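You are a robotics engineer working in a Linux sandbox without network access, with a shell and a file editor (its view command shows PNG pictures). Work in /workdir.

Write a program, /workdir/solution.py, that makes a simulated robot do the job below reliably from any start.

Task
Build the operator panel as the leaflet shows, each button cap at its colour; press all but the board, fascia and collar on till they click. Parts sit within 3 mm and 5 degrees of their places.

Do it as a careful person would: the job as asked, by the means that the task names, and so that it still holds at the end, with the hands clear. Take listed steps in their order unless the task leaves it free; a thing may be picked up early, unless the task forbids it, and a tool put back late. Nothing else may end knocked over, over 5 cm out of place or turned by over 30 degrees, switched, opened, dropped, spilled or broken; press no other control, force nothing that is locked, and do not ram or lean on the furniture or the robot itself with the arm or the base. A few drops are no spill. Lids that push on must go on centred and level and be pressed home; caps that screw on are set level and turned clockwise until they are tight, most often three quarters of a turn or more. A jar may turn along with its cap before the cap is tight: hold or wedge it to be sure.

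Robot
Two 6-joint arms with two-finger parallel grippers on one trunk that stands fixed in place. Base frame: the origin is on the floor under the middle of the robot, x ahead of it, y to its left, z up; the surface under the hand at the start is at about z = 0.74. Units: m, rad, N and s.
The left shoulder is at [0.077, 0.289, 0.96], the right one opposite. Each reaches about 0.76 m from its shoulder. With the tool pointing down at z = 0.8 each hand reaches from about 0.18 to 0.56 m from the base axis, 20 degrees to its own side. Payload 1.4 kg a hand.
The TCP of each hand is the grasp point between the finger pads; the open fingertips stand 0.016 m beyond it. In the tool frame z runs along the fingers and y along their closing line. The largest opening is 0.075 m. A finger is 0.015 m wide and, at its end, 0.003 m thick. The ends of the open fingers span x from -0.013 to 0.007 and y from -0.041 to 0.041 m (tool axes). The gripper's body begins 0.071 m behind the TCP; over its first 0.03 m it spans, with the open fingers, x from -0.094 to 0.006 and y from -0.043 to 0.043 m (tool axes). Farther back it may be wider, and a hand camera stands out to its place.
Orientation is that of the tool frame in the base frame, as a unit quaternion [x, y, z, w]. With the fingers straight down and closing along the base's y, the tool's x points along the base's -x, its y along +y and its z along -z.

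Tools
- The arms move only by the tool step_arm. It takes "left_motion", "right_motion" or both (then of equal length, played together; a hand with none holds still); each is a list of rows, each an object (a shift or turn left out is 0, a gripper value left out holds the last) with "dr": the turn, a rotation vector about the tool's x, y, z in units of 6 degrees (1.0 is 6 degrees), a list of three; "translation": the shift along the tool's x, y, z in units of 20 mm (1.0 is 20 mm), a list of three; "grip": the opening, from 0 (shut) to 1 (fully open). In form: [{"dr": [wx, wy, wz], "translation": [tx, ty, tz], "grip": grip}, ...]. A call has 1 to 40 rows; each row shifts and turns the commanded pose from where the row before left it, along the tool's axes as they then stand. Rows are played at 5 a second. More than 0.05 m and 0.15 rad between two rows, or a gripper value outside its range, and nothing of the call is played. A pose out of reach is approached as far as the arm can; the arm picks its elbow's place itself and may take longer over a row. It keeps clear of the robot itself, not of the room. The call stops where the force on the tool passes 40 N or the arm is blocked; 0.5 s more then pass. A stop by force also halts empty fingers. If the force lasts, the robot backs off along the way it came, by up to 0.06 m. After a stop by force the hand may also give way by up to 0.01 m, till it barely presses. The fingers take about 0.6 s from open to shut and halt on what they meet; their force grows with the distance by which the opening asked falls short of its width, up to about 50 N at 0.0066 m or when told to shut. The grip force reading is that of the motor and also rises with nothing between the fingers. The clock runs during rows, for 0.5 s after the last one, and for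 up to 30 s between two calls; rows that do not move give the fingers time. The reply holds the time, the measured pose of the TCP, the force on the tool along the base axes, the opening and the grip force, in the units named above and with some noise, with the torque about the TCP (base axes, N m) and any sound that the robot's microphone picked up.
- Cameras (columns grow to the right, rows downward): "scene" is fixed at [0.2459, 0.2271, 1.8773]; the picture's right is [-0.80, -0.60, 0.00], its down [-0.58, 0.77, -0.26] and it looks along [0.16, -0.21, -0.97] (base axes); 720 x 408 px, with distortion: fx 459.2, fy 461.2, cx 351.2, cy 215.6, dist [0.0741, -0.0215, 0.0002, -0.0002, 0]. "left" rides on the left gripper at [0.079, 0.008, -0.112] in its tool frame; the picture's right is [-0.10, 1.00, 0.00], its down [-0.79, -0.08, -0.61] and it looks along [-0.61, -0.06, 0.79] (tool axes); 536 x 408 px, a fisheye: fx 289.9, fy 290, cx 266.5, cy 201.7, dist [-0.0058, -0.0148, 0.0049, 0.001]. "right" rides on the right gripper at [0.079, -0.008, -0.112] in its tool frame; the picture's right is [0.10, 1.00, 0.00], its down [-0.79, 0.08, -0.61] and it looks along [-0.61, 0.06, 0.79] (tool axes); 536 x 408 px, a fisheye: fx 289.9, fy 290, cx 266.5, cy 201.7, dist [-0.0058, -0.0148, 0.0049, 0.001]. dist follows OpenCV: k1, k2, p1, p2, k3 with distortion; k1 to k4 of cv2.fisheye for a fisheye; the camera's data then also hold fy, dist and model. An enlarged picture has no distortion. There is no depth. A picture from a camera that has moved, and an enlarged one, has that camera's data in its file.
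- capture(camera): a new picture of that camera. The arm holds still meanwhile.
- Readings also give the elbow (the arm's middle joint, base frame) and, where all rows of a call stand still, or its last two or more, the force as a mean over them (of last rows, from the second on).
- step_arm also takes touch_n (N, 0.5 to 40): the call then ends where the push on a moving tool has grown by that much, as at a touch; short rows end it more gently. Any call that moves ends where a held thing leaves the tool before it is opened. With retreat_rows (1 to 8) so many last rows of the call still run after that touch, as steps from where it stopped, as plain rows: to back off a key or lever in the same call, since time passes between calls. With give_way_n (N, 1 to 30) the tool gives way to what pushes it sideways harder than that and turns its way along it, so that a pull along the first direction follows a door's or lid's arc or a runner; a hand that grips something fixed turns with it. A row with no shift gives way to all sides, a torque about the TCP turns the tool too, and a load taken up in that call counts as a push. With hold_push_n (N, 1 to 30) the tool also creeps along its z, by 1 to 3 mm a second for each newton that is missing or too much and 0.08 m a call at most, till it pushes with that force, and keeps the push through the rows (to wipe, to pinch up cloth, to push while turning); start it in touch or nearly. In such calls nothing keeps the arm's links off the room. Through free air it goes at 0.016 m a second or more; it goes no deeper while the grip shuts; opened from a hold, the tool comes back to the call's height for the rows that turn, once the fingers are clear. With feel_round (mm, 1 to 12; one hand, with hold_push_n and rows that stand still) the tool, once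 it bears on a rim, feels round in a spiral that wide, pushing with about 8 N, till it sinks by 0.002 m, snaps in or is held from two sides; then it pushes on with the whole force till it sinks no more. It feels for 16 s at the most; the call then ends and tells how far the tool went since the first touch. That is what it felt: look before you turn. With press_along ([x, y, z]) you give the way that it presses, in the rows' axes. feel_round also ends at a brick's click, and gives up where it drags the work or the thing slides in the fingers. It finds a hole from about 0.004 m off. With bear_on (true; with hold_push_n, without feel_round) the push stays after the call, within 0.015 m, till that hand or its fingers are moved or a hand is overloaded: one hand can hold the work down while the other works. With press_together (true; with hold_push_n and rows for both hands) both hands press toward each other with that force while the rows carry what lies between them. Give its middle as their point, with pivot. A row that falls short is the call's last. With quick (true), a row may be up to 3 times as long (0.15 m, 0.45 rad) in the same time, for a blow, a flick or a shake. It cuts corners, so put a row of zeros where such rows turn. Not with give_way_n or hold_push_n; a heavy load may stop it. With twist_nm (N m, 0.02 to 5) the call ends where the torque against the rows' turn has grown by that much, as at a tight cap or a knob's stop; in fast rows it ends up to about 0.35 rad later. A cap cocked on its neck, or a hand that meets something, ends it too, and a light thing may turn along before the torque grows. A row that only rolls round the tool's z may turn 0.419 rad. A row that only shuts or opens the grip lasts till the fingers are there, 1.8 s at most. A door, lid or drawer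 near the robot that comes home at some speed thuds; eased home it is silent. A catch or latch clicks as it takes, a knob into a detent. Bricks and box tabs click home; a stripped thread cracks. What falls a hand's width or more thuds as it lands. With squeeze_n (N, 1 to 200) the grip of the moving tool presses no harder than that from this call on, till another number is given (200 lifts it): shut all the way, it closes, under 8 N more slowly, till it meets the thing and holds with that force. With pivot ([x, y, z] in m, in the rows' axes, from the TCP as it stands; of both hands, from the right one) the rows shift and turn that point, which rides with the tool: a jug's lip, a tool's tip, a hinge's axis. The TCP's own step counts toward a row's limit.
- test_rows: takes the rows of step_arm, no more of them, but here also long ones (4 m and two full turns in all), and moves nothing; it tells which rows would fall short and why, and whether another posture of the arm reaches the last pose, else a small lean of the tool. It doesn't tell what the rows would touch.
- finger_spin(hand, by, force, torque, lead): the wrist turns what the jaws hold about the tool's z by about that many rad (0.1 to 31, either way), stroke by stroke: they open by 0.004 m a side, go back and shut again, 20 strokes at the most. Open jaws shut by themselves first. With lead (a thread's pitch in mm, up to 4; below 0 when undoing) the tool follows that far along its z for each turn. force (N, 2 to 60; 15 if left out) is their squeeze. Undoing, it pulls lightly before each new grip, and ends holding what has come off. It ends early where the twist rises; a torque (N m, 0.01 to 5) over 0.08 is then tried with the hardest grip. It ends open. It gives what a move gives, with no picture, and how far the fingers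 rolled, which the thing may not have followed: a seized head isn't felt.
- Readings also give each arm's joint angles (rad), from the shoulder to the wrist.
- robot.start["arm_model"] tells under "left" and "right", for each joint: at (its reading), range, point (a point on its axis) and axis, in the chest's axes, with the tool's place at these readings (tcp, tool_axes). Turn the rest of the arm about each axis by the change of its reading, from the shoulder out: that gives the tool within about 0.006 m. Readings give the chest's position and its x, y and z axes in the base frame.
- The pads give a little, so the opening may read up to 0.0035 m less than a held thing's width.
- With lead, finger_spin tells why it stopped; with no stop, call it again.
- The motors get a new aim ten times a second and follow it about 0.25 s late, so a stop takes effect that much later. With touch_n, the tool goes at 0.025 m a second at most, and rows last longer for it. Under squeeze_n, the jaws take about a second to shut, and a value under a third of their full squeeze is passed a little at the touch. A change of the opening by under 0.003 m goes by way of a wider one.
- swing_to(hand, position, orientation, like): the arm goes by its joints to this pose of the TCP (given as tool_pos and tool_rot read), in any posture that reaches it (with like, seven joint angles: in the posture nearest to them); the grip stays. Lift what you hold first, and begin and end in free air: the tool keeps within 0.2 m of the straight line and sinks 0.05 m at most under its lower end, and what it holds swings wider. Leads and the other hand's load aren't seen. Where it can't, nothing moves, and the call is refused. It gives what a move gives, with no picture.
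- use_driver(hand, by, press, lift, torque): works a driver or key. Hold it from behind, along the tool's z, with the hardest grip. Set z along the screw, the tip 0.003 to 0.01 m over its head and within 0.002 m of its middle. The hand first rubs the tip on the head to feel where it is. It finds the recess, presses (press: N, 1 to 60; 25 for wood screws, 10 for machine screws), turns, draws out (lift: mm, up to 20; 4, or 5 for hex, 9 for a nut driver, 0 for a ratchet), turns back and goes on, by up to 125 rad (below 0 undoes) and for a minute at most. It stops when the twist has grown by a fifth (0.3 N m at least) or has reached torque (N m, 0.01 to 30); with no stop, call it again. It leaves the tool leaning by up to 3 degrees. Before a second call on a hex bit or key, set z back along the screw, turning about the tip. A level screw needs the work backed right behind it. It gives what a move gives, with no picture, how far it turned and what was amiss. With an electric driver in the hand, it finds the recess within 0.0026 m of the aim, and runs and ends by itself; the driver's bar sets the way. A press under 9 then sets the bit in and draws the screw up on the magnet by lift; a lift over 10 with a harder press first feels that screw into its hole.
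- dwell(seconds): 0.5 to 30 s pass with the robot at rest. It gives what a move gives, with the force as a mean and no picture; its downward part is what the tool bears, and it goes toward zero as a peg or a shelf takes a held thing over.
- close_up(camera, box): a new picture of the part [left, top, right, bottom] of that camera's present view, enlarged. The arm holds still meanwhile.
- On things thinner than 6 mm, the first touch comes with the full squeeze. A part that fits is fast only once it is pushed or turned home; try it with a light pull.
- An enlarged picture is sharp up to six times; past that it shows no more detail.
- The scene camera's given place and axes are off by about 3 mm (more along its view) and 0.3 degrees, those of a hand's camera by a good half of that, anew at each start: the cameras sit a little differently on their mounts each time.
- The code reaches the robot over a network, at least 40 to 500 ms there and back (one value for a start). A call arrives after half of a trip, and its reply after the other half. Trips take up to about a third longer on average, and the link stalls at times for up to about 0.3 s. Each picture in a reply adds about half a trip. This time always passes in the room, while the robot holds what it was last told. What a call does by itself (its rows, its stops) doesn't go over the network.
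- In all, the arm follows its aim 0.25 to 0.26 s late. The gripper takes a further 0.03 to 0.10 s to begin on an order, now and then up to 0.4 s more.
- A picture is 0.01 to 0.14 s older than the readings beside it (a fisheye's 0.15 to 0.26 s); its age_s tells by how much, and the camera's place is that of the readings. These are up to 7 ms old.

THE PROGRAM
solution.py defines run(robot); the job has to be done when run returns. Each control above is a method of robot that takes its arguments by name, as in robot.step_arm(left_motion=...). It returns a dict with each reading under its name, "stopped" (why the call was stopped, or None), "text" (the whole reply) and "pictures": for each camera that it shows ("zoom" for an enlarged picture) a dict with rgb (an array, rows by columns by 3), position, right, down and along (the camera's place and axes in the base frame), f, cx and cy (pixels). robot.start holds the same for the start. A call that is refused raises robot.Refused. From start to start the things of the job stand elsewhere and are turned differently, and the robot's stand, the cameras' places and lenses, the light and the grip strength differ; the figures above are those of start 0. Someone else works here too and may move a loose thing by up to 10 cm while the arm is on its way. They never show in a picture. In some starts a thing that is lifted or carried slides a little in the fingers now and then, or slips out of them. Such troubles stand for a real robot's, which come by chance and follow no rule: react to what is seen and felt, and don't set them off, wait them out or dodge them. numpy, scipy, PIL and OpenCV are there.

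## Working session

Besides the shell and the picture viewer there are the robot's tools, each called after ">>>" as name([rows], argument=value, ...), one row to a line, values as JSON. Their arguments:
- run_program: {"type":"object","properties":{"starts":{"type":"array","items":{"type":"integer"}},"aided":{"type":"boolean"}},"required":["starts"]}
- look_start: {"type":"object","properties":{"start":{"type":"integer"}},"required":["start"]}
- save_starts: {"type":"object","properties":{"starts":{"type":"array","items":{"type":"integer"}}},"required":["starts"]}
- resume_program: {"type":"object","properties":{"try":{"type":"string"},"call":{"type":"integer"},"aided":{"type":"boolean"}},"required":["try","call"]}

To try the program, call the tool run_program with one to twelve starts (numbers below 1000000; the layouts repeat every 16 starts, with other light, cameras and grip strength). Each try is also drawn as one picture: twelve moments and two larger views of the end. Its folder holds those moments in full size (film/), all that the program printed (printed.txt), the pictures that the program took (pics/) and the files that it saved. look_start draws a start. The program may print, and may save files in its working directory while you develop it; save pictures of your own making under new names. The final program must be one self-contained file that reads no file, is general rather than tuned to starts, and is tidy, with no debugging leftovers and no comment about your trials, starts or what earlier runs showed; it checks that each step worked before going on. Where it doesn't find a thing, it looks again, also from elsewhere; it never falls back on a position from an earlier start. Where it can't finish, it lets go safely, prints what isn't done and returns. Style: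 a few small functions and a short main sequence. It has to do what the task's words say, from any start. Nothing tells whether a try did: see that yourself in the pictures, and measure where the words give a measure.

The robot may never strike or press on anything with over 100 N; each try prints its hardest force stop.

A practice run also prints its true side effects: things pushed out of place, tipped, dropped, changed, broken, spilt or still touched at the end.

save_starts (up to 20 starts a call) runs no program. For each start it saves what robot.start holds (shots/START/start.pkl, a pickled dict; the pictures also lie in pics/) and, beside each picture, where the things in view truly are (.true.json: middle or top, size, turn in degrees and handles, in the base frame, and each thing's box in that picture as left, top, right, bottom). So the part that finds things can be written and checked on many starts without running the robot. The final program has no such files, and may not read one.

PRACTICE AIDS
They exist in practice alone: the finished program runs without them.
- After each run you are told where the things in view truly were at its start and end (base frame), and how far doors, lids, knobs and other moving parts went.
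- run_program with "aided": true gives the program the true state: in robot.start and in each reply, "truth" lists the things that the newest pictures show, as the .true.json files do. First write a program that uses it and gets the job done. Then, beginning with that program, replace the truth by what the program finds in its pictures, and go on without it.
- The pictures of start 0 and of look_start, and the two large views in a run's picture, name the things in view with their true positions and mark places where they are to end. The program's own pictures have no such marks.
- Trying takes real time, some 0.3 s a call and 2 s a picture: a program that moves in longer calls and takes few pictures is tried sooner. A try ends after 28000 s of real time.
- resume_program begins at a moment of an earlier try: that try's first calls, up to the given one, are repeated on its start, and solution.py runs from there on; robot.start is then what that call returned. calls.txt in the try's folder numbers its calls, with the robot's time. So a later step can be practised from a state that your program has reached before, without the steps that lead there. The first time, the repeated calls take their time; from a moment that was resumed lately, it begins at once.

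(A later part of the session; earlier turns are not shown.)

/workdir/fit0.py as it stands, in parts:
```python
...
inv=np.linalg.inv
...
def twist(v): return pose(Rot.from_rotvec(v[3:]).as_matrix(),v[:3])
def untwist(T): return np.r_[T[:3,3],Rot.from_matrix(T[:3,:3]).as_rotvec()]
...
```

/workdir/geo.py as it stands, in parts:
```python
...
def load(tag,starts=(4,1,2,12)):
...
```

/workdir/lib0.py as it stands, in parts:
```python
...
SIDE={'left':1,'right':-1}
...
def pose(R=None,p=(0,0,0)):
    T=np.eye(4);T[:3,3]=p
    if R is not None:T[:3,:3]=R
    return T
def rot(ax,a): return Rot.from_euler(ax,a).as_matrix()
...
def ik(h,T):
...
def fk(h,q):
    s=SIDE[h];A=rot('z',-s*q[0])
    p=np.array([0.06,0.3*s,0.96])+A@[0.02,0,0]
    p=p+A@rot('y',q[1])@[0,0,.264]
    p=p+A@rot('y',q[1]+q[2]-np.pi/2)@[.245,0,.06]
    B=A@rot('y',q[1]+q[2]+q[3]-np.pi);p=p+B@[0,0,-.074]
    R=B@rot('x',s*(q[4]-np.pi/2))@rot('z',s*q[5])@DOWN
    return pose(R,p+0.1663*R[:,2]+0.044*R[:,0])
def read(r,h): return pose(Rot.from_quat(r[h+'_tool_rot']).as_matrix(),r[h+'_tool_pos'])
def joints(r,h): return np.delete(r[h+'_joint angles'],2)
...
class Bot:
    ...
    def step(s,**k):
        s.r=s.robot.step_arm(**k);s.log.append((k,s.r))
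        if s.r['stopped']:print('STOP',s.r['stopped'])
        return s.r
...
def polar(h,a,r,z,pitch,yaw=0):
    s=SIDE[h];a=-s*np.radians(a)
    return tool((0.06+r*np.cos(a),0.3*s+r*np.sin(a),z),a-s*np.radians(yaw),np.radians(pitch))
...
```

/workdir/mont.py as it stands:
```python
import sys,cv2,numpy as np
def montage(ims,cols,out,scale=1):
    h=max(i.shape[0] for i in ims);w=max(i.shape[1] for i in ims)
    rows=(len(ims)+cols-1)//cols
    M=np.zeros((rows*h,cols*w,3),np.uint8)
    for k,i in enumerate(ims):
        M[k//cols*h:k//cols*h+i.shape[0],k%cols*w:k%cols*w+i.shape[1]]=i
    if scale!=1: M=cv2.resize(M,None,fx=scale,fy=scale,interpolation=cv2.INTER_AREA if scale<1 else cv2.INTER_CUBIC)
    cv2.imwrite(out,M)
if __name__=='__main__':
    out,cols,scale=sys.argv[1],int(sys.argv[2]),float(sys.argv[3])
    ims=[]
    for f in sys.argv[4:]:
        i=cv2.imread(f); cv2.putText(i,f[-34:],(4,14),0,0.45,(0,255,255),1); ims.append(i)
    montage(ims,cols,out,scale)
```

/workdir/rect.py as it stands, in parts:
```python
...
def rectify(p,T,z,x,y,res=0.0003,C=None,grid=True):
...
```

View /workdir/v/a.png

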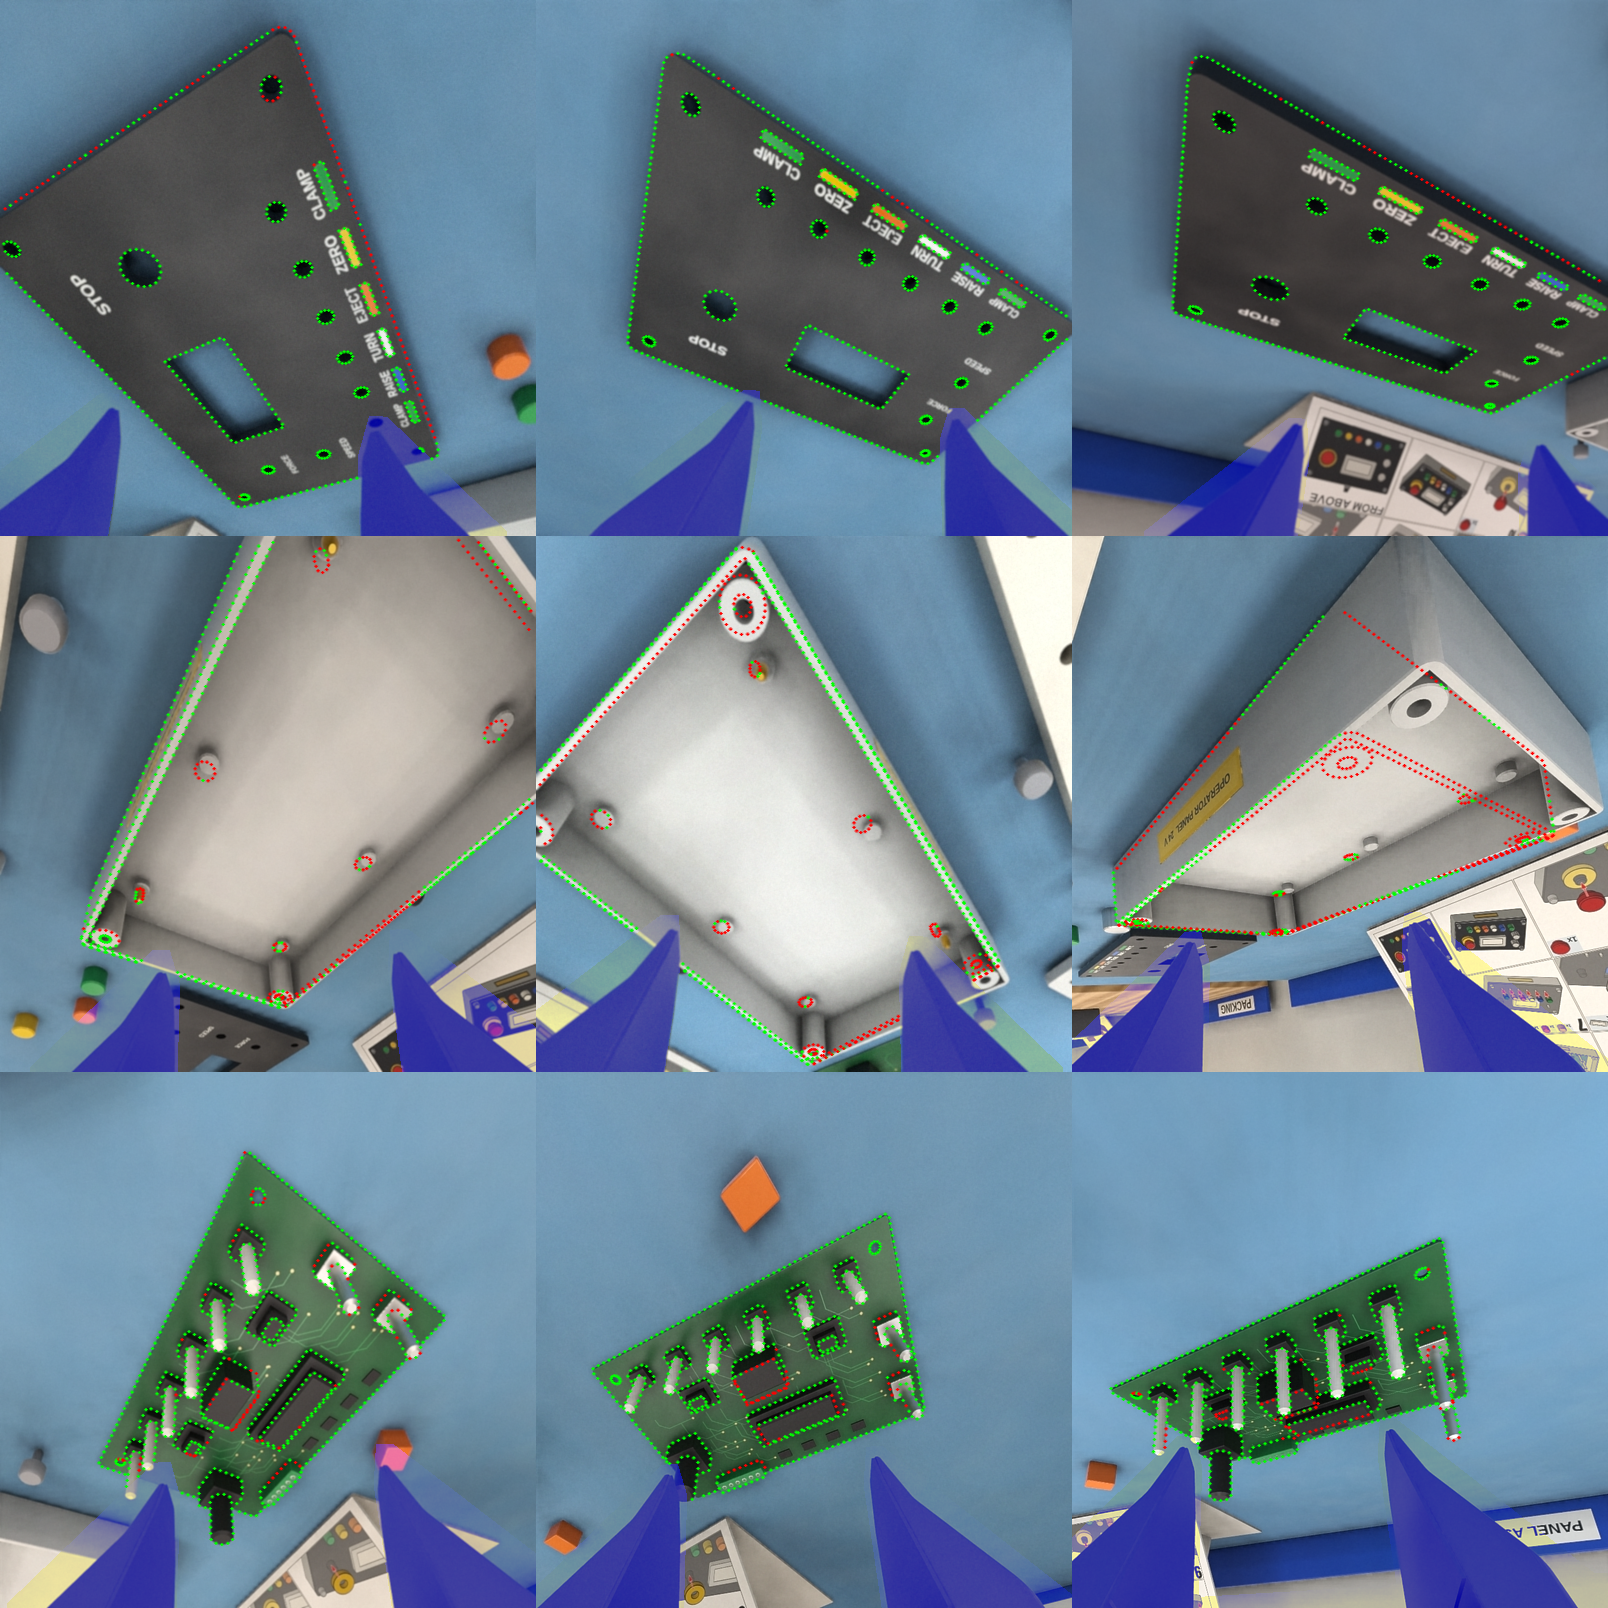

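```bash
cd /workdir; cat > err.py <<'E'
from fit0 import *
from scipy.optimize import least_squares
res=pickle.load(open('geo.pkl','rb'))
def grav(q):
    a=q[1];b=q[1]+q[2]-np.pi/2;c=q[1]+q[2]+q[3]-np.pi
    fore=.245*np.cos(b)+.06*np.sin(b)
    t5=-np.sin(c)*np.cos(q[4]-np.pi/2);t6=np.cos(c)*np.sin(q[4]-np.pi/2)
    return np.array([0,2.2*.264*np.sin(a)+1.6*fore+.12*t5,1.6*fore+.12*t5,t5,t6,0])
for s in(4,1,2,12):
  for h in SIDE:
    obs=[dict(o,tag=t) for t in res for o in res[t][1] if o['start']==s and o['hand']==h and o['q']>(.8 if t!='H' else .88)]
    M=obs[0]['mount'];M=np.mean([inv(read(o['r'],h))@o['C'] for o in obs],0);U,_,V=np.linalg.svd(M[:3,:3]);M[:3,:3]=U@V
    Q=[ik(h,o['C']@inv(M)) for o in obs]
    def f(x,mode,raw=False):
        out=[]
        for o,q in zip(obs,Q):
            k=0 if o['tag']!='H' else 3
            W=o['world']@pose(rot('z',x[k+2]),(x[k],x[k+1],0))
            dq=x[6:12]*(mode>=1)+x[18:24]*grav(q)*(mode>=3)
            T=fk(h,q+dq)
            if mode>=4: T=pose(p=(.06,.3*SIDE[h],.96))@twist(x[24:30])@pose(p=(-.06,-.3*SIDE[h],-.96))@T
            true=W@inv(o['T'])@inv(M)@inv(twist(x[12:18]*(mode>=2)))
            e=untwist(inv(T)@true);out.append(np.r_[T[:3,:3]@e[:3]*1000,np.degrees(T[:3,:3]@e[3:])])
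        out=np.array(out)
        if raw:return out
        return np.r_[(out/[1,1,1,.25,.25,.25]).ravel(),x[:3]/[.0004,.0004,.005],x[3:6]/.05,x[6:12]/.05,x[12:18]/[.003,.003,.003,.05,.05,.05],x[18:24]/.1,x[24:]/[.005,.005,.005,.02,.02,.02]]
    print('start',s,h,len(obs))
    for mode in range(5):
        x=least_squares(f,np.zeros(30),args=(mode,),x_scale=.01).x;e=f(x,mode,True)
        print('  mode',mode,'rms',np.sqrt((e**2).mean(0)).round(2),'mean',e.mean(0).round(1) if mode==0 else '')
        if mode in(2,4):print('     off',np.degrees(x[6:12]).round(2),'mount',(x[12:15]*1000).round(1),np.degrees(x[15:18]).round(2),*(('g',np.degrees(x[19:23]).round(2),'base',(x[24:27]*1000).round(1),np.degrees(x[27:]).round(2)) if mode==4 else()))
E
python3 err.py
```

```text
start 4 left 14
  mode 0 rms [2.23 6.32 3.68 1.72 4.73 0.33] mean [-0.9  1.9  1.5  0.7 -4.6  0.2]
  mode 1 rms [2.85 5.38 2.43 0.19 0.14 0.11] mean 
  mode 2 rms [2.8  1.61 2.94 0.16 0.17 0.1 ] mean 
     off [-0.33 -2.84  4.53 -6.53  1.36  0.84] mount [ 5.2 -0.3 -3.4] [ 0.16  0.09 -1.25]
  mode 3 rms [1.55 1.29 1.24 0.23 0.42 0.17] mean 
  mode 4 rms [0.21 0.45 0.47 0.11 0.1  0.1 ] mean 
     off [ 0.33 -1.36  0.25 -4.5   1.26  1.35] mount [ 3.7 -0.4  0.6] [-0.   -0.01 -1.09] g [ 1.27 -0.01  0.22 -0.58] base [-18.4   2.3  -1.8] [ 0.09 -0.1  -0.05]
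start 4 right 16
  mode 0 rms [2.32 3.82 3.76 1.95 1.97 0.36] mean [-1.1 -0.8  2.9  1.9 -1.8 -0.2]
  mode 1 rms [1.65 3.68 3.77 0.31 0.26 0.13] mean 
  mode 2 rms [1.49 1.05 3.03 0.33 0.29 0.13] mean 
     off [-0.46 -1.12  2.27 -3.22 -0.45  1.23] mount [ 4.9  1.1 -5.7] [-0.02 -0.3   1.26]
  mode 3 rms [0.97 1.07 1.03 0.21 0.3  0.13] mean 
  mode 4 rms [0.5  0.62 0.36 0.09 0.08 0.12] mean 
     off [-0.32 -0.31  0.22 -2.35 -0.87  1.79] mount [ 4.   1.2 -2.5] [-0.06 -0.23  1.05] g [ 1.08  0.15  0.92 -1.27] base [-9.5 -3.4 -0.7] [-0.21 -1.07 -0.05]
start 1 left 18
  mode 0 rms [0.72 1.42 3.32 2.01 0.89 0.45] mean [ 0.  -0.6 -3.   2.   0.1 -0.1]
  mode 1 rms [0.52 0.71 0.59 0.29 0.2  0.09] mean 
  mode 2 rms [0.37 0.71 0.62 0.29 0.18 0.09] mean 
     off [ 0.95 -0.03  0.56 -0.46  1.65 -1.24] mount [0.3 0.8 1. ] [-0.12 -0.08  0.55]
  mode 3 rms [0.39 0.7  0.61 0.28 0.17 0.11] mean 
  mode 4 rms [0.27 0.57 0.37 0.06 0.06 0.09] mean 
     off [ 0.25  0.47  0.72 -0.56  1.6  -1.52] mount [0.3 1.  1.1] [0.08 0.01 0.85] g [ 0.25  0.21  0.18 -0.36] base [ 2.2 -4.3 -1. ] [ 0.04 -1.04 -0.04]
start 1 right 17
  mode 0 rms [1.02 1.36 5.62 1.47 1.19 0.21] mean [-0.1  0.4 -4.6 -0.6  1.1  0.1]
  mode 1 rms [1.18 0.91 2.25 0.28 0.22 0.11] mean 
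  mode 2 rms [0.96 1.08 2.01 0.25 0.25 0.11] mean 
     off [-0.19  1.64 -1.16  1.01 -0.84 -2.02] mount [ 0.8 -0.4 -2.6] [ 0.04 -0.11 -1.17]
  mode 3 rms [0.79 0.76 1.24 0.11 0.2  0.1 ] mean 
  mode 4 rms [0.43 0.5  0.43 0.06 0.06 0.13] mean 
     off [-0.45 -0.47 -0.01  0.89 -1.19 -1.84] mount [ 0.2 -0.9  1. ] [-0.03 -0.16 -1.14] g [ 0.67  2.16  0.73 -0.53] base [ 7.1  4.  -1.8] [-0.31 -0.59 -0.07]
start 2 left 20
  mode 0 rms [ 1.17  2.79 10.47  2.27  2.75  0.25] mean [  0.3  -1.  -10.4   2.1   2.7  -0.1]
  mode 1 rms [1.75 2.09 0.83 0.17 0.13 0.12] mean 
  mode 2 rms [0.89 1.22 0.75 0.17 0.06 0.11] mean 
     off [ 0.92  1.86 -2.05  2.97  1.07 -1.76] mount [-2.2  2.4  2.8] [-0.12  0.29  0.05]
  mode 3 rms [0.77 1.18 0.46 0.16 0.11 0.12] mean 
  mode 4 rms [0.3  0.83 0.37 0.06 0.06 0.09] mean 
     off [ 0.83  0.76  0.9   2.53  0.99 -1.43] mount [0.4 1.5 3.8] [-0.09  0.12  0.37] g [ 0.27 -2.61  0.21 -0.33] base [7.8 2.5 0.4] [ 0.09 -0.42 -0.13]
start 2 right 18
  mode 0 rms [0.89 0.89 2.12 0.75 1.48 0.17] mean [-0.1 -0.2  0.6  0.7 -1.4 -0.1]
  mode 1 rms [1.38 0.79 2.08 0.18 0.23 0.14] mean 
  mode 2 rms [0.99 0.87 2.11 0.22 0.21 0.13] mean 
     off [-0.15 -0.96  1.66 -2.1  -0.37 -0.12] mount [ 1.7 -0.1  0.5] [ 0.14 -0.14  0.32]
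  mode 3 rms [0.93 0.8  1.26 0.18 0.21 0.12] mean 
  mode 4 rms [0.29 0.76 0.53 0.07 0.12 0.1 ] mean 
     off [-0.28 -0.38  0.2  -1.95 -0.81  0.02] mount [-0.3 -0.6  1.1] [ 0.08 -0.08  0.47] g [ 0.88  0.67  0.46 -0.56] base [-6.8  0.7 -0.4] [-0.39 -0.8  -0.04]
start 12 left 11
  mode 0 rms [3.62 4.48 9.31 2.96 3.04 0.24] mean [ 1.7 -3.7 -8.9 -2.7  2.9 -0.2]
  mode 1 rms [3.49 2.03 2.56 0.28 0.42 0.16] mean 
  mode 2 rms [2.56 2.2  2.77 0.29 0.37 0.14] mean 
     off [ 1.05  3.02 -3.05  3.86 -1.24 -0.83] mount [-1.9  1.9 -1.4] [-0.25  0.09 -0.84]
  mode 3 rms [1.86 1.74 1.67 0.35 0.47 0.22] mean 
  mode 4 rms [1.4  0.76 1.62 0.18 0.32 0.12] mean 
     off [ 0.91  0.78  0.84  4.06 -1.04 -0.76] mount [1.8 1.3 2.9] [-0.18  0.05 -0.69] g [ 0.54 -4.38  0.81  0.39] base [10.6  6.9 -2.4] [ 0.06 -0.45 -0.15]
start 12 right 10
  mode 0 rms [1.73 3.12 8.55 2.84 4.56 0.3 ] mean [-0.8 -2.3 -7.3 -2.8  4.6  0. ]
  mode 1 rms [3.72 2.02 2.89 0.21 0.43 0.17] mean 
  mode 2 rms [2.28 1.71 3.73 0.24 0.24 0.17] mean 
     off [-0.1   3.63 -3.8   5.08  1.11 -2.18] mount [-3.1 -2.4 -5.2] [-0.23  0.09 -0.22]
  mode 3 rms [1.51 1.43 1.15 0.28 0.29 0.27] mean 
  mode 4 rms [0.91 0.75 1.1  0.14 0.16 0.11] mean 
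     off [ 0.11  1.6   0.96  4.59  0.64 -1.83] mount [ 0.7 -2.  -0.5] [-0.3   0.17 -0.39] g [-1.15 -3.11 -1.19  1.43] base [14.9  1.2  1.1] [-0.69  0.19  0.02]
```

```bash
cd /workdir; cat > err2.py <<'E'
from fit0 import *
import sys
res=pickle.load(open('geo.pkl','rb'))
def grav(q):
    a=q[1];b=q[1]+q[2]-np.pi/2;c=q[1]+q[2]+q[3]-np.pi
    fore=.245*np.cos(b)+.06*np.sin(b)
    t5=-np.sin(c)*np.cos(q[4]-np.pi/2);t6=np.cos(c)*np.sin(q[4]-np.pi/2)
    return np.array([0,2.2*.264*np.sin(a)+1.6*fore+.12*t5,1.6*fore+.12*t5,t5,t6,0])
def J(h,q):
    T=fk(h,q);out=[]
    for k in range(6):
        U=fk(h,q+1e-5*np.eye(6)[k]);out.append(np.r_[U[:3,3]-T[:3,3],Rot.from_matrix(U[:3,:3]@T[:3,:3].T).as_rotvec()]/1e-5)
    return np.array(out).T
def skew(v): return np.cross(np.eye(3),v)
D=[]
for s in(4,1,2,12):
  for h in SIDE:
    obs=[dict(o,tag=t) for t in res for o in res[t][1] if o['start']==s and o['hand']==h and o['q']>(.8 if t!='H' else .9)]
    M=np.mean([inv(read(o['r'],h))@o['C'] for o in obs],0);U,_,V=np.linalg.svd(M[:3,:3]);M[:3,:3]=U@V
    rows=[]
    for o in obs:
        T=o['C']@inv(M);q=ik(h,T);true=o['world']@inv(o['T'])@inv(M)
        e=np.r_[true[:3,3]-T[:3,3],Rot.from_matrix(true[:3,:3]@T[:3,:3].T).as_rotvec()]
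        B={};j=J(h,q);R=T[:3,:3];Z=np.zeros((3,3));d=T[:3,3]-o['world'][:3,3]
        w=np.array([[1,0,-d[1]],[0,1,d[0]],[0,0,0],[0,0,0],[0,0,0],[0,0,1]]);B['w']=np.c_[w*(o['tag']!='H'),w*(o['tag']=='H')]
        B['off']=j;B['g']=j*grav(q);B['rot']=j*np.array([0,0,0,1,1,1])[:,None];B['grot']=B['rot']*grav(q)
        B['mount']=np.block([[R,Z],[Z,R]]);B['shift']=np.eye(6)[:,:3];B['tilt']=np.r_[-skew(T[:3,3]-[0,0,.96]),np.eye(3)]
        B['wrot']=np.eye(6)[:,3:]
        rows.append((e,B,q,o['tag']))
        if s==int(sys.argv[1]) and h=='left': print(o['tag'],np.degrees(q).round(0),(e[:3]*1000).round(1),np.degrees(e[3:]).round(2),np.degrees(R.T@e[3:]).round(2))
    D.append((s,h,rows))
sig=np.array([.0005]*3+[.002]*3)
pri={'w':[.0004,.0004,.005,.05,.05,.05],'off':[.05]*6,'g':[.05]*6,'rot':[.06]*6,'grot':[.05]*6,'mount':[.002]*3+[.01,.01,.03],'shift':[.01]*3,'tilt':[.02]*3,'wrot':[.05]*3}
for keys in(['off','mount'],['off','mount','shift'],['off','mount','rot'],['off','mount','g'],['off','mount','rot','g'],['off','mount','shift','g'],['off','mount','rot','g','grot'],['off','mount','shift','g','tilt'],['off','mount','rot','g','grot','shift']):
    keys=['w']+keys;E=[];X=[]
    for s,h,rows in D:
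        A=np.array([np.hstack([B[k] for k in keys])/sig[:,None] for e,B,q,t in rows]);y=np.array([r[0]/sig for r in rows]);P=np.diag(1/np.square(np.concatenate([pri[k] for k in keys])))
        for i in range(len(rows)):
            m=np.arange(len(rows))!=i;a=A[m].reshape(-1,A.shape[2]);x=np.linalg.solve(a.T@a+P,a.T@y[m].ravel());E.append((y[i]-A[i]@x)*sig)
        X.append(x)
    E=np.abs(E)*[1e3,1e3,1e3,57.3,57.3,57.3];print(keys[1:],'LOO median',np.median(E,0).round(2),'90%',np.percentile(E,90,axis=0).round(2))
    if keys[1:]==['off','mount','rot','g','grot']:
        np.set_printoptions(linewidth=220)
        for x in X:print(np.degrees(x[6:12]).round(1),(x[12:15]*1e3).round(1),np.degrees(x[15:18]).round(1),'rot',np.degrees(x[18:24]).round(1),'g',np.degrees(x[25:29]).round(1),np.degrees(x[31:35]).round(1))
E
python3 err2.py 4
```

```text
H [ 13.  27.  96.  55.  62. -85.] [-7.2 -7.9 -1.7] [ 0.55 -4.18  1.9 ] [-4.47  1.19  0.23]
H [ 31.  32.  88.  51.  87. -21.] [-11.6 -15.9  -1.3] [-1.65 -4.61  2.21] [-2.95 -4.13 -1.75]
H [32. 32. 90. 52. 98. 53.] [-10.8 -20.6  -0.9] [-2.17 -4.71  2.01] [ 3.37 -3.56 -2.64]
B [-19.  34.  87.  58.  69. -87.] [-4.1 13.1 -0.1] [ 2.6  -3.3   1.93] [-4.45  1.19 -0.35]
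B [-34.  25. 101.  49.  51. -83.] [-7.4 14.9 -1.9] [ 2.93 -2.12  1.46] [-3.64  0.91  1.06]
B [-16.  30.  92.  53.  76. -68.] [-4.  10.8  1.1] [ 2.19 -3.91  2.04] [-4.81 -0.64 -0.83]
B [-25.   9. 131.  11.  66. -38.] [-6.  10.9  5.4] [ 1.8  -3.54  2.06] [-3.53 -2.76  0.06]
B [-13.  24.  95.  48.  81. -34.] [-4.6  8.4  2.2] [ 1.62 -4.25  2.26] [-3.6  -3.33 -1.31]
B [  3.  -3. 136.  16. 109.  29.] [-3.   0.6  7.9] [-0.6  -5.82  2.16] [ 1.59 -4.64 -3.85]
B [  3.   5. 137.   3. 114.  30.] [-3.3 -0.1  8.8] [-0.78 -5.99  1.97] [ 1.73 -4.48 -4.16]
B [-9. 28. 83. 65. 95. 45.] [-1.6  1.5 -0.7] [ 1.88 -4.93  1.89] [ 2.57 -4.45 -2.26]
B [-8. 30. 84. 62. 95. 60.] [-0.6  2.2 -0.3] [ 1.88 -4.83  2.06] [ 3.54 -3.54 -2.46]
B [  0.  24.  95.  54. 109.  68.] [ 0.3 -0.   1.9] [ 0.75 -5.66  1.99] [ 4.   -2.73 -3.62]
B [  7.  36.  86.  62. 124.  97.] [ 1.4 -3.4  0.1] [ 0.33 -6.34  1.29] [ 4.55 -0.37 -4.59]
['off', 'mount'] LOO median [0.84 0.81 1.31 0.16 0.16 0.1 ] 90% [3.05 2.76 3.61 0.47 0.38 0.21]
['off', 'mount', 'shift'] LOO median [0.27 0.64 0.86 0.14 0.14 0.1 ] 90% [1.32 1.78 2.75 0.45 0.34 0.2 ]
['off', 'mount', 'rot'] LOO median [0.46 0.75 0.8  0.13 0.13 0.1 ] 90% [1.62 1.8  3.08 0.46 0.32 0.2 ]
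['off', 'mount', 'g'] LOO median [0.65 0.81 0.71 0.16 0.16 0.11] 90% [2.68 2.53 2.14 0.47 0.45 0.28]
['off', 'mount', 'rot', 'g'] LOO median [0.48 0.64 0.68 0.14 0.15 0.09] 90% [1.33 1.79 2.28 0.39 0.35 0.23]
['off', 'mount', 'shift', 'g'] LOO median [0.34 0.66 0.65 0.13 0.1  0.1 ] 90% [1.35 1.64 1.94 0.34 0.33 0.22]
['off', 'mount', 'rot', 'g', 'grot'] LOO median [0.48 0.6  0.53 0.12 0.12 0.09] 90% [1.55 1.64 1.84 0.32 0.31 0.22]
[-0.4 -5.2  0.5 -2.2  1.2  1. ] [ 2.5 -0.1 -2.1] [-0.1 -0.  -0.3] rot [0.6 0.1 0.1 0.1 0.  1.3] g [ 6.2  3.   1.1 -4.1] [-4.8 -1.4 -0.4  3.5]
[-0.4 -3.  -0.  -0.2 -0.3  2.1] [ 3.2  1.1 -4.3] [ 0.  -0.1  0.1] rot [ 0.1 -0.7 -0.7 -0.7 -0.1  0.5] g [ 3.7  0.9  1.8 -2.6] [-0.9  0.1  0.1  2.5]
[ 1.2 -0.5  1.2 -1.   2.3 -1.5] [0.7 0.9 2.1] [-0.1  0.   0. ] rot [ 0.2 -0.2 -0.2 -0.2 -0.6 -0.1] g [-0.1 -0.1 -0.2 -0.3] [-0.1  2.1  0.4  0.8]
[-0.2  2.  -5.4  2.2 -1.1 -2.1] [ 0.1 -0.9  0.4] [-0.  -0.2 -0.2] rot [-0.5 -0.3 -0.3 -0.3  0.3 -0.9] g [-0.3  7.8  2.7  1.5] [ 1.3 -1.1 -1.6 -1.6]
[ 0.9  1.5  0.1  0.9  1.5 -1.7] [1.5 1.1 5.7] [-0.4  0.1 -0. ] rot [ 0.4  0.7  0.7  0.7 -0.5  0.1] g [-0.6 -2.5  1.   0.9] [ 0.2  0.4 -1.5 -1.2]
[-0.3 -1.5 -1.5 -0.8 -1.  -0.2] [-0.3 -0.3 -2.6] [ 0.  -0.2  0.1] rot [-0.1 -0.4 -0.4 -0.4  0.7  0.3] g [ 1.6  5.  -0.1  0.1] [-0.3 -0.7  1.3 -0.5]
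[ 1.5  4.7 -2.3  3.1  0.7 -1. ] [3.3 1.1 2.9] [-0.5 -0.  -0.3] rot [ 0.7 -1.6 -1.6 -1.6 -1.9  1.2] g [-2.4 -3.9  3.   3.9] [ 7.9  0.1  0.5 -3.5]
[-0.3  3.9 -0.9  2.7  0.8 -2.4] [ 1.  -1.5  3.7] [-0.2 -0.   0. ] rot [0.4 0.8 0.8 0.8 0.2 0. ] g [-3.  -3.2  1.2  3.3] [ 1.5 -0.1 -2.8 -2.9]
['off', 'mount', 'shift', 'g', 'tilt'] LOO median [0.26 0.64 0.41 0.07 0.07 0.08] 90% [1.16 1.52 1.23 0.22 0.24 0.24]
['off', 'mount', 'rot', 'g', 'grot', 'shift'] LOO median [0.33 0.65 0.44 0.12 0.11 0.09] 90% [1.72 1.51 1.55 0.3  0.3  0.22]
```

```bash
cd /workdir
cat > lag.py <<'E'
from fit0 import *
import sys
for s in (4,2):
  d=pickle.load(open(f'runs/008_start{s}/data.pkl','rb'))
  for h in SIDE:
    C=read(d['start'],h);prev=joints(d['start'],h);out=[]
    for k,r in d['log']:
        rows=k.get(h+'_motion')
        if rows is None: continue
        for row in rows: C=C@twist(np.r_[np.array(row.get('translation',[0,0,0]))*.02,np.radians(np.array(row.get('dr',[0,0,0]))*6)])
        q=joints(r,h);qc=ik(h,C)
        out.append(np.r_[np.degrees(qc-q),np.degrees(q-prev),(C-read(r,h))[:3,3]*1000]);prev=q
    out=np.array(out)
    if s==2 and h=='left':
        for o in out[:16]: print(o[:6].round(2),o[6:12].round(0),o[12:].round(1))
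    for j in range(6):
        p=out[out[:,6+j]>1,j];m=out[out[:,6+j]<-1,j];print(f'j{j}: +{p.mean():.2f}({p.std():.2f}) -{m.mean():.2f}({m.std():.2f})',end=' ')
    print()
  print({tuple(np.ravel(r['chest axes'])) for k,r in d['log'][:5]})
E
python3 lag.py
```

```text
j0: +0.23(0.10) --0.04(0.19) j1: +0.27(0.21) --0.28(0.31) j2: +0.37(0.28) -0.00(0.29) j3: +-0.07(0.31) --0.16(0.33) j4: +0.42(0.15) --0.16(0.17) j5: +0.10(0.23) --0.32(0.05) 
j0: +0.01(0.11) --0.16(0.15) j1: +0.55(0.27) --0.24(0.37) j2: +0.21(0.39) --0.32(0.68) j3: +0.23(0.40) --0.15(0.25) j4: +0.31(0.13) --0.29(0.13) j5: +0.17(0.13) --0.29(0.05) 
{(np.float64(1.0), np.float64(0.0), np.float64(0.0), np.float64(0.0), np.float64(1.0), np.float64(0.0), np.float64(0.0), np.float64(0.0), np.float64(1.0))}
[ 0.08 -0.05 -0.24  0.15  0.1   0.11] [-69. -13.   2.  11.   0. -19.] [-0.1 -0.6  1. ]
[ 0.24  0.59 -0.84  0.2  -0.09 -0.38] [ 26.  53. -35. -42. -44. -57.] [ 2.3 -1.3 -1. ]
[ 0.25  0.34 -0.37  0.27  0.2   0.2 ] [  8.   5. -15.   9.  17.  13.] [-0.  -2.8 -2. ]
[ 0.05 -0.15  0.92  0.02 -0.07  0.09] [ -5. -18.  36. -24.  -2.   4.] [-3.8 -2.8 -3.3]
[ 0.09  0.38 -0.76  0.64  0.26  0.21] [ 4.  1. -3.  1.  7.  9.] [ 1.  -0.6 -0.7]
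[ 0.29 -0.23  0.5  -0.53  0.53  0.44] [ 1.  0.  1. -1.  4.  6.] [-0.3 -1.3 -1.1]
[-0.12 -0.44 -0.22  0.18 -0.25  0.05] [ -1. -13.  29. -29.  -2.   7.] [0.9 0.9 4.3]
[ 0.19  0.33 -0.43  0.32  0.04 -0.01] [  8.   1. -12.  18.  20.  20.] [ 0.7 -1.3 -1. ]
[ 0.19  0.43 -0.52  0.42  0.47  0.23] [ 5.  7. -8.  1. 12. 14.] [ 0.3 -1.2 -2. ]
[ 0.12 -0.72  0.08 -0.25  0.25  0.31] [  2.  -3.  11. -10.   4.   2.] [ 2.2 -0.7  6.7]
[ 0.32  0.1  -0.69  0.92  0.15  0.22] [  0.  -0. -12.  20.   0.   7.] [ 0.3 -2.6  2.2]
[ 0.13  0.21 -0.2  -0.22  0.26  0.2 ] [ 0.  7. -3. -6.  4.  1.] [ 1.5 -1.1 -0.4]
[ 0.18 -0.46  0.32 -0.62  0.41  0.32] [ 5. -7.  9. -2.  8.  8.] [ 1.6 -0.8  4.1]
[ 0.39 -0.58  0.43  0.04 -0.19 -0.06] [  5. -32.  10.  46. -28. -32.] [-2.6 -1.7  0.9]
[ 0.09  0.39 -0.46  0.02 -0.24 -0.55] [  1.  41. -30. -17. -33. -61.] [ 1.  -1.8 -1.1]
[-0.01 -0.1   0.98 -0.37  0.18 -0.07] [ 10.  12. -28.  15.  17.  18.] [-1.6  1.4 -3.2]
j0: +0.20(0.09) --0.02(0.11) j1: +0.38(0.23) --0.38(0.20) j2: +0.12(0.31) --0.49(0.49) j3: +0.47(0.43) --0.10(0.25) j4: +0.29(0.15) --0.15(0.13) j5: +0.20(0.14) --0.24(0.24) 
j0: +0.18(0.05) --0.12(0.14) j1: +0.59(0.24) --0.33(0.24) j2: +-0.01(0.36) --0.63(0.59) j3: +0.46(0.33) -0.09(0.44) j4: +0.27(0.15) --0.36(0.11) j5: +0.20(0.15) --0.21(0.14) 
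{(np.float64(1.0), np.float64(0.0), np.float64(0.0), np.float64(0.0), np.float64(1.0), np.float64(0.0), np.float64(0.0), np.float64(0.0), np.float64(1.0))}
```

```bash
cd /workdir; cat > main0.py <<'E'
def run(robot):
    b=Bot(robot);rng=np.random.default_rng(1);h='left'
    cmd=read(b.r,h)
    def play(Ts,still=1):
        nonlocal cmd
        rows=[]
        for T in Ts:
            D=np.linalg.inv(cmd)@T;cmd=T
            rows.append({'translation':(D[:3,3]/0.02).tolist(),'dr':(Rot.from_matrix(D[:3,:3]).as_rotvec(degrees=True)/6).tolist()})
        b.step(left_motion=rows+[{}]*still)
        return (read(b.r,h)-cmd)[:3,3]*1000
    out=[]
    for r,pitch in((.40,0),(.57,35)):
        T0=polar(h,-5,r,.86,pitch);qa,qb=ik(h,cmd),ik(h,T0)
        play([fk(h,qa+(qb-qa)*t) for t in np.linspace(0,1,14)[1:]])
        sh=lambda T,d:pose(p=d)@T
        for mode in 'ABCD':
            E=[]
            for i in range(7):
                T=sh(T0,rng.uniform(-.002,.002,3));q=ik(h,T)
                if mode=='A': e=play([T])
                if mode=='B': e=play([fk(h,q+np.radians(a)*np.array([.6,1,-1,1,1,1])) for a in(.9,.9,-.6,-.6,.35,.35,-.15,0)])
                if mode=='C':
                    dq=ik(h,sh(T,[0,0,.008]))-q;dq=np.sign(dq+[1,0,0,0,1,1])*np.maximum(abs(dq),np.radians([.6,1.2,1.2,1.2,1,1]))
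                    e=play([fk(h,q+dq*a) for a in(1,1,.5,0)])
                if mode=='D':
                    e=play([sh(T,[0,.004,.012])]*2+[sh(T,[0,0,z]) for z in(.010,.007,.003,0)])
                E.append(e)
                if i==6 and mode in'CD':
                    b.r=robot.dwell(seconds=1.5);e1=(read(b.r,h)-cmd)[:3,3]*1000
                    print('  dwell',(e1-e).round(1),'descend',[(play([sh(T,[0,0,-z])])-e1).round(1).tolist() for z in(.002,.004,.007,.010)])
            print(r,mode,np.mean(E,0).round(1),np.std(E,0).round(2))
E
cat lib0.py main0.py > solution.py
```

```text
(no output)
```

>>> run_program(starts=[6,7])

```text
start 6: the program ran to its end; ended at 140 s after 78 calls; force stops 0; side effects: none; picture: runs/009_start6/film.png
truly, at the start (base frame, m): green circuit board middle [0.659, 0.342, 0.767], turned -178.0 degrees; black fascia middle [0.643, -0.315, 0.747], turned -100.0 degrees; yellow collar middle [0.359, -0.383, 0.744], turned 103.0 degrees; orange relay middle [0.378, 0.229, 0.749], turned 98.0 degrees; orange relay middle [0.46, 0.022, 0.749], turned -121.0 degrees; blue screen middle [0.473, 0.379, 0.747], turned 47.0 degrees; grey push rivet middle [0.519, 0.145, 0.753], turned 42.0 degrees; grey push rivet middle [0.574, 0.201, 0.753], turned -3.0 degrees; grey push rivet middle [0.44, 0.222, 0.753], turned 69.0 degrees; grey push rivet middle [0.714, 0.023, 0.753], turned 127.0 degrees; white glass window middle [0.443, 0.167, 0.747], turned 175.0 degrees; green button cap middle [0.442, -0.209, 0.748], turned -177.0 degrees; blue button cap middle [0.518, -0.359, 0.748], turned 163.0 degrees; white button cap middle [0.518, -0.18, 0.748], turned 132.0 degrees; orange button cap middle [0.517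, -0.269, 0.748], turned 30.0 degrees; yellow button cap middle [0.461, -0.414, 0.748], turned -8.0 degrees
truly, at the end (base frame, m): green circuit board middle [0.659, 0.342, 0.767], turned -178.0 degrees; black fascia middle [0.643, -0.315, 0.747], turned -100.0 degrees; yellow collar middle [0.359, -0.383, 0.744], turned 103.0 degrees; orange relay middle [0.378, 0.229, 0.749], turned 98.0 degrees; orange relay middle [0.46, 0.022, 0.749], turned -121.0 degrees; blue screen middle [0.473, 0.379, 0.747], turned 47.0 degrees; grey push rivet middle [0.519, 0.145, 0.753], turned 42.0 degrees; grey push rivet middle [0.574, 0.201, 0.753], turned -3.0 degrees; grey push rivet middle [0.44, 0.222, 0.753], turned 69.0 degrees; grey push rivet middle [0.714, 0.023, 0.753], turned 127.0 degrees; white glass window middle [0.443, 0.167, 0.747], turned 175.0 degrees; green button cap middle [0.442, -0.209, 0.748], turned -177.0 degrees; blue button cap middle [0.518, -0.359, 0.748], turned 163.0 degrees; white button cap middle [0.518, -0.18, 0.748], turned 132.0 degrees; orange button cap middle [0.517, -0.269, 0.748], turned 30.0 degrees; yellow button cap middle [0.461, -0.414, 0.748], turned -8.0 degrees
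0.4 A [-0.4  0.4 -0.3] [1.01 0.8  1.54]
0.4 B [-0.2  0.  -0.3] [0.73 0.31 1.34]
  dwell [0.1 0.1 0. ] descend [[0.0, -0.5, 0.4], [0.2, 0.4, 0.5], [1.9, 0.3, 0.6], [0.3, 0.7, -0.9]]
0.4 C [0.2 0.1 4.3] [0.71 0.46 1.41]
  dwell [-0.8  0.7 -0.2] descend [[0.9, -0.7, 1.6], [1.4, -0.1, 2.6], [2.0, -0.6, 2.8], [3.2, -0.3, 3.3]]
0.4 D [0.7 1.4 2.4] [0.75 0.57 1.95]
0.57 A [-0.  -0.7 -0.3] [0.46 0.5  2.2 ]
0.57 B [ 0.2 -0.4 -0.7] [0.88 0.7  2.19]
  dwell [-0.1  0.1 -0.1] descend [[0.1, 0.4, 0.2], [-0.2, 0.2, 1.7], [-0.2, 0.1, 0.4], [1.6, 1.2, 3.4]]
0.57 C [ 1.5 -1.   3.9] [0.61 0.96 1.38]
  dwell [ 0.  -0.1  0.1] descend [[-0.5, -0.4, -0.8], [0.5, 0.0, 1.2], [0.9, -0.2, 3.4], [0.6, 0.1, 4.6]]
0.57 D [1.5 0.2 1.4] [1.15 0.3  3.05]

start 7: the program ran to its end; ended at 159 s after 78 calls; force stops 0; side effects: none; picture: runs/009_start7/film.png
truly, at the start (base frame, m): green circuit board middle [0.592, 0.387, 0.767], turned 98.0 degrees; black fascia middle [0.651, -0.253, 0.747], turned -70.0 degrees; yellow collar middle [0.378, -0.435, 0.744], turned -61.0 degrees; orange relay middle [0.388, 0.2, 0.749], turned -155.0 degrees; orange relay middle [0.413, 0.106, 0.749], turned -148.0 degrees; blue screen middle [0.66, 0.134, 0.747], turned -99.0 degrees; grey push rivet middle [0.408, 0.398, 0.753], turned -38.0 degrees; grey push rivet middle [0.378, -0.203, 0.753], turned -159.0 degrees; grey push rivet middle [0.472, 0.214, 0.753], turned -121.0 degrees; grey push rivet middle [0.4, -0.263, 0.753], turned 159.0 degrees; white glass window middle [0.393, 0.257, 0.747], turned 175.0 degrees; green button cap middle [0.417, -0.365, 0.748], turned 60.0 degrees; blue button cap middle [0.349, -0.306, 0.748], turned -175.0 degrees; white button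 cap middle [0.384, -0.082, 0.748], turned -29.0 degrees; orange button cap middle [0.365, -0.162, 0.748], turned -1.0 degrees; yellow button cap middle [0.413, -0.227, 0.748], turned -86.0 degrees
truly, at the end (base frame, m): green circuit board middle [0.592, 0.387, 0.767], turned 98.0 degrees; black fascia middle [0.651, -0.253, 0.747], turned -70.0 degrees; yellow collar middle [0.378, -0.435, 0.744], turned -61.0 degrees; orange relay middle [0.388, 0.2, 0.749], turned -155.0 degrees; orange relay middle [0.413, 0.106, 0.749], turned -148.0 degrees; blue screen middle [0.66, 0.134, 0.747], turned -99.0 degrees; grey push rivet middle [0.408, 0.398, 0.753], turned -38.0 degrees; grey push rivet middle [0.378, -0.203, 0.753], turned -159.0 degrees; grey push rivet middle [0.472, 0.214, 0.753], turned -121.0 degrees; grey push rivet middle [0.4, -0.263, 0.753], turned 159.0 degrees; white glass window middle [0.393, 0.257, 0.747], turned 175.0 degrees; green button cap middle [0.417, -0.365, 0.748], turned 60.0 degrees; blue button cap middle [0.349, -0.306, 0.748], turned -175.0 degrees; white button cap middle [0.384, -0.082, 0.748], turned -29.0 degrees; orange button cap middle [0.365, -0.162, 0.748], turned -1.0 degrees; yellow button cap middle [0.413, -0.227, 0.748], turned -86.0 degrees
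0.4 A [ 0.5 -0.2 -0.2] [1.21 0.71 0.58]
0.4 B [-0.3 -0.1 -0.8] [0.63 0.36 0.97]
  dwell [0.  0.1 0. ] descend [[-0.6, 0.1, 0.1], [0.0, 0.3, 0.4], [-1.3, 0.1, 0.1], [-0.4, 0.9, -0.0]]
0.4 C [ 1.6 -0.3  3.3] [0.65 0.53 0.7 ]
  dwell [-0.1 -0.1 -0.1] descend [[0.8, -0.6, 1.2], [1.2, -0.7, 1.7], [-0.4, -0.3, 1.2], [0.8, -0.2, 1.5]]
0.4 D [0.5 0.9 1.4] [0.43 0.23 1.17]
0.57 A [ 0.7 -0.3 -0.9] [0.72 0.52 2.67]
0.57 B [ 0.5 -0.3 -1.2] [0.73 0.67 1.16]
  dwell [-0.1  0.1 -0.1] descend [[-1.0, -0.8, -1.1], [-1.6, -0.7, -2.5], [-0.1, -0.4, -0.5], [0.8, -0.1, -0.9]]
0.57 C [ 1.4 -1.3  4.9] [0.3  0.67 1.31]
  dwell [0. 0. 0.] descend [[0.8, 0.1, 2.0], [1.1, 0.5, 2.6], [-0.1, 0.3, 2.2], [0.5, 0.7, 4.4]]
0.57 D [1.1 0.5 2. ] [1.09 0.35 1.34]
```

```bash
cd /workdir
cat > t.py <<'E'
from fit0 import *
from rect import rectify
from mont import montage
ims=[]
def grid(p,T,z,x,y,res,step):
    im=rectify(p,T,z,x,y,res,grid=False)
    for g in range(-200,200,step):
        u=int(round((g/1000-x[0])/res));v=int(round((y[1]-g/1000)/res))
        for k in range(-200,200,step): cv2.circle(im,(u,int(round((y[1]-k/1000)/res))),1,(0,0,255),-1)
        if g%(2*step)==0: cv2.putText(im,str(g),(u-10,12),0,.4,(0,255,255));cv2.putText(im,str(g),(0,v+4),0,.4,(0,255,255))
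    return im
d=pickle.load(open('runs/008_start2/data.pkl','rb'))
G=[p for p in d['pics'] if p['tag']=='grip'];F=[p for p in d['pics'] if p['tag']=='fingers'];Tp=[p for p in d['pics'] if p['tag']=='tip']
p=G[3];T=read(p['r'],'right')@pose(rot('y',np.radians(1.4)))@pose(rot('x',np.pi/2))
ims.append(grid(p,T,0,(-.11,.13),(-.17,.03),.0004,10))
ims.append(grid(Tp[3],T,0,(-.045,.027),(-.035,.025),.00012,5))
for p in F[2:4]:
    T=read(p['r'],'right')@pose(np.array([[0,0,1],[1,0,0],[0,1,0.]]))
    ims.append(grid(p,T,.006,(-.045,.045),(-.045,.03),.00015,5))
montage(ims,2,'v/a.png')
E
python3 t.py
```

```text
(no output)
```

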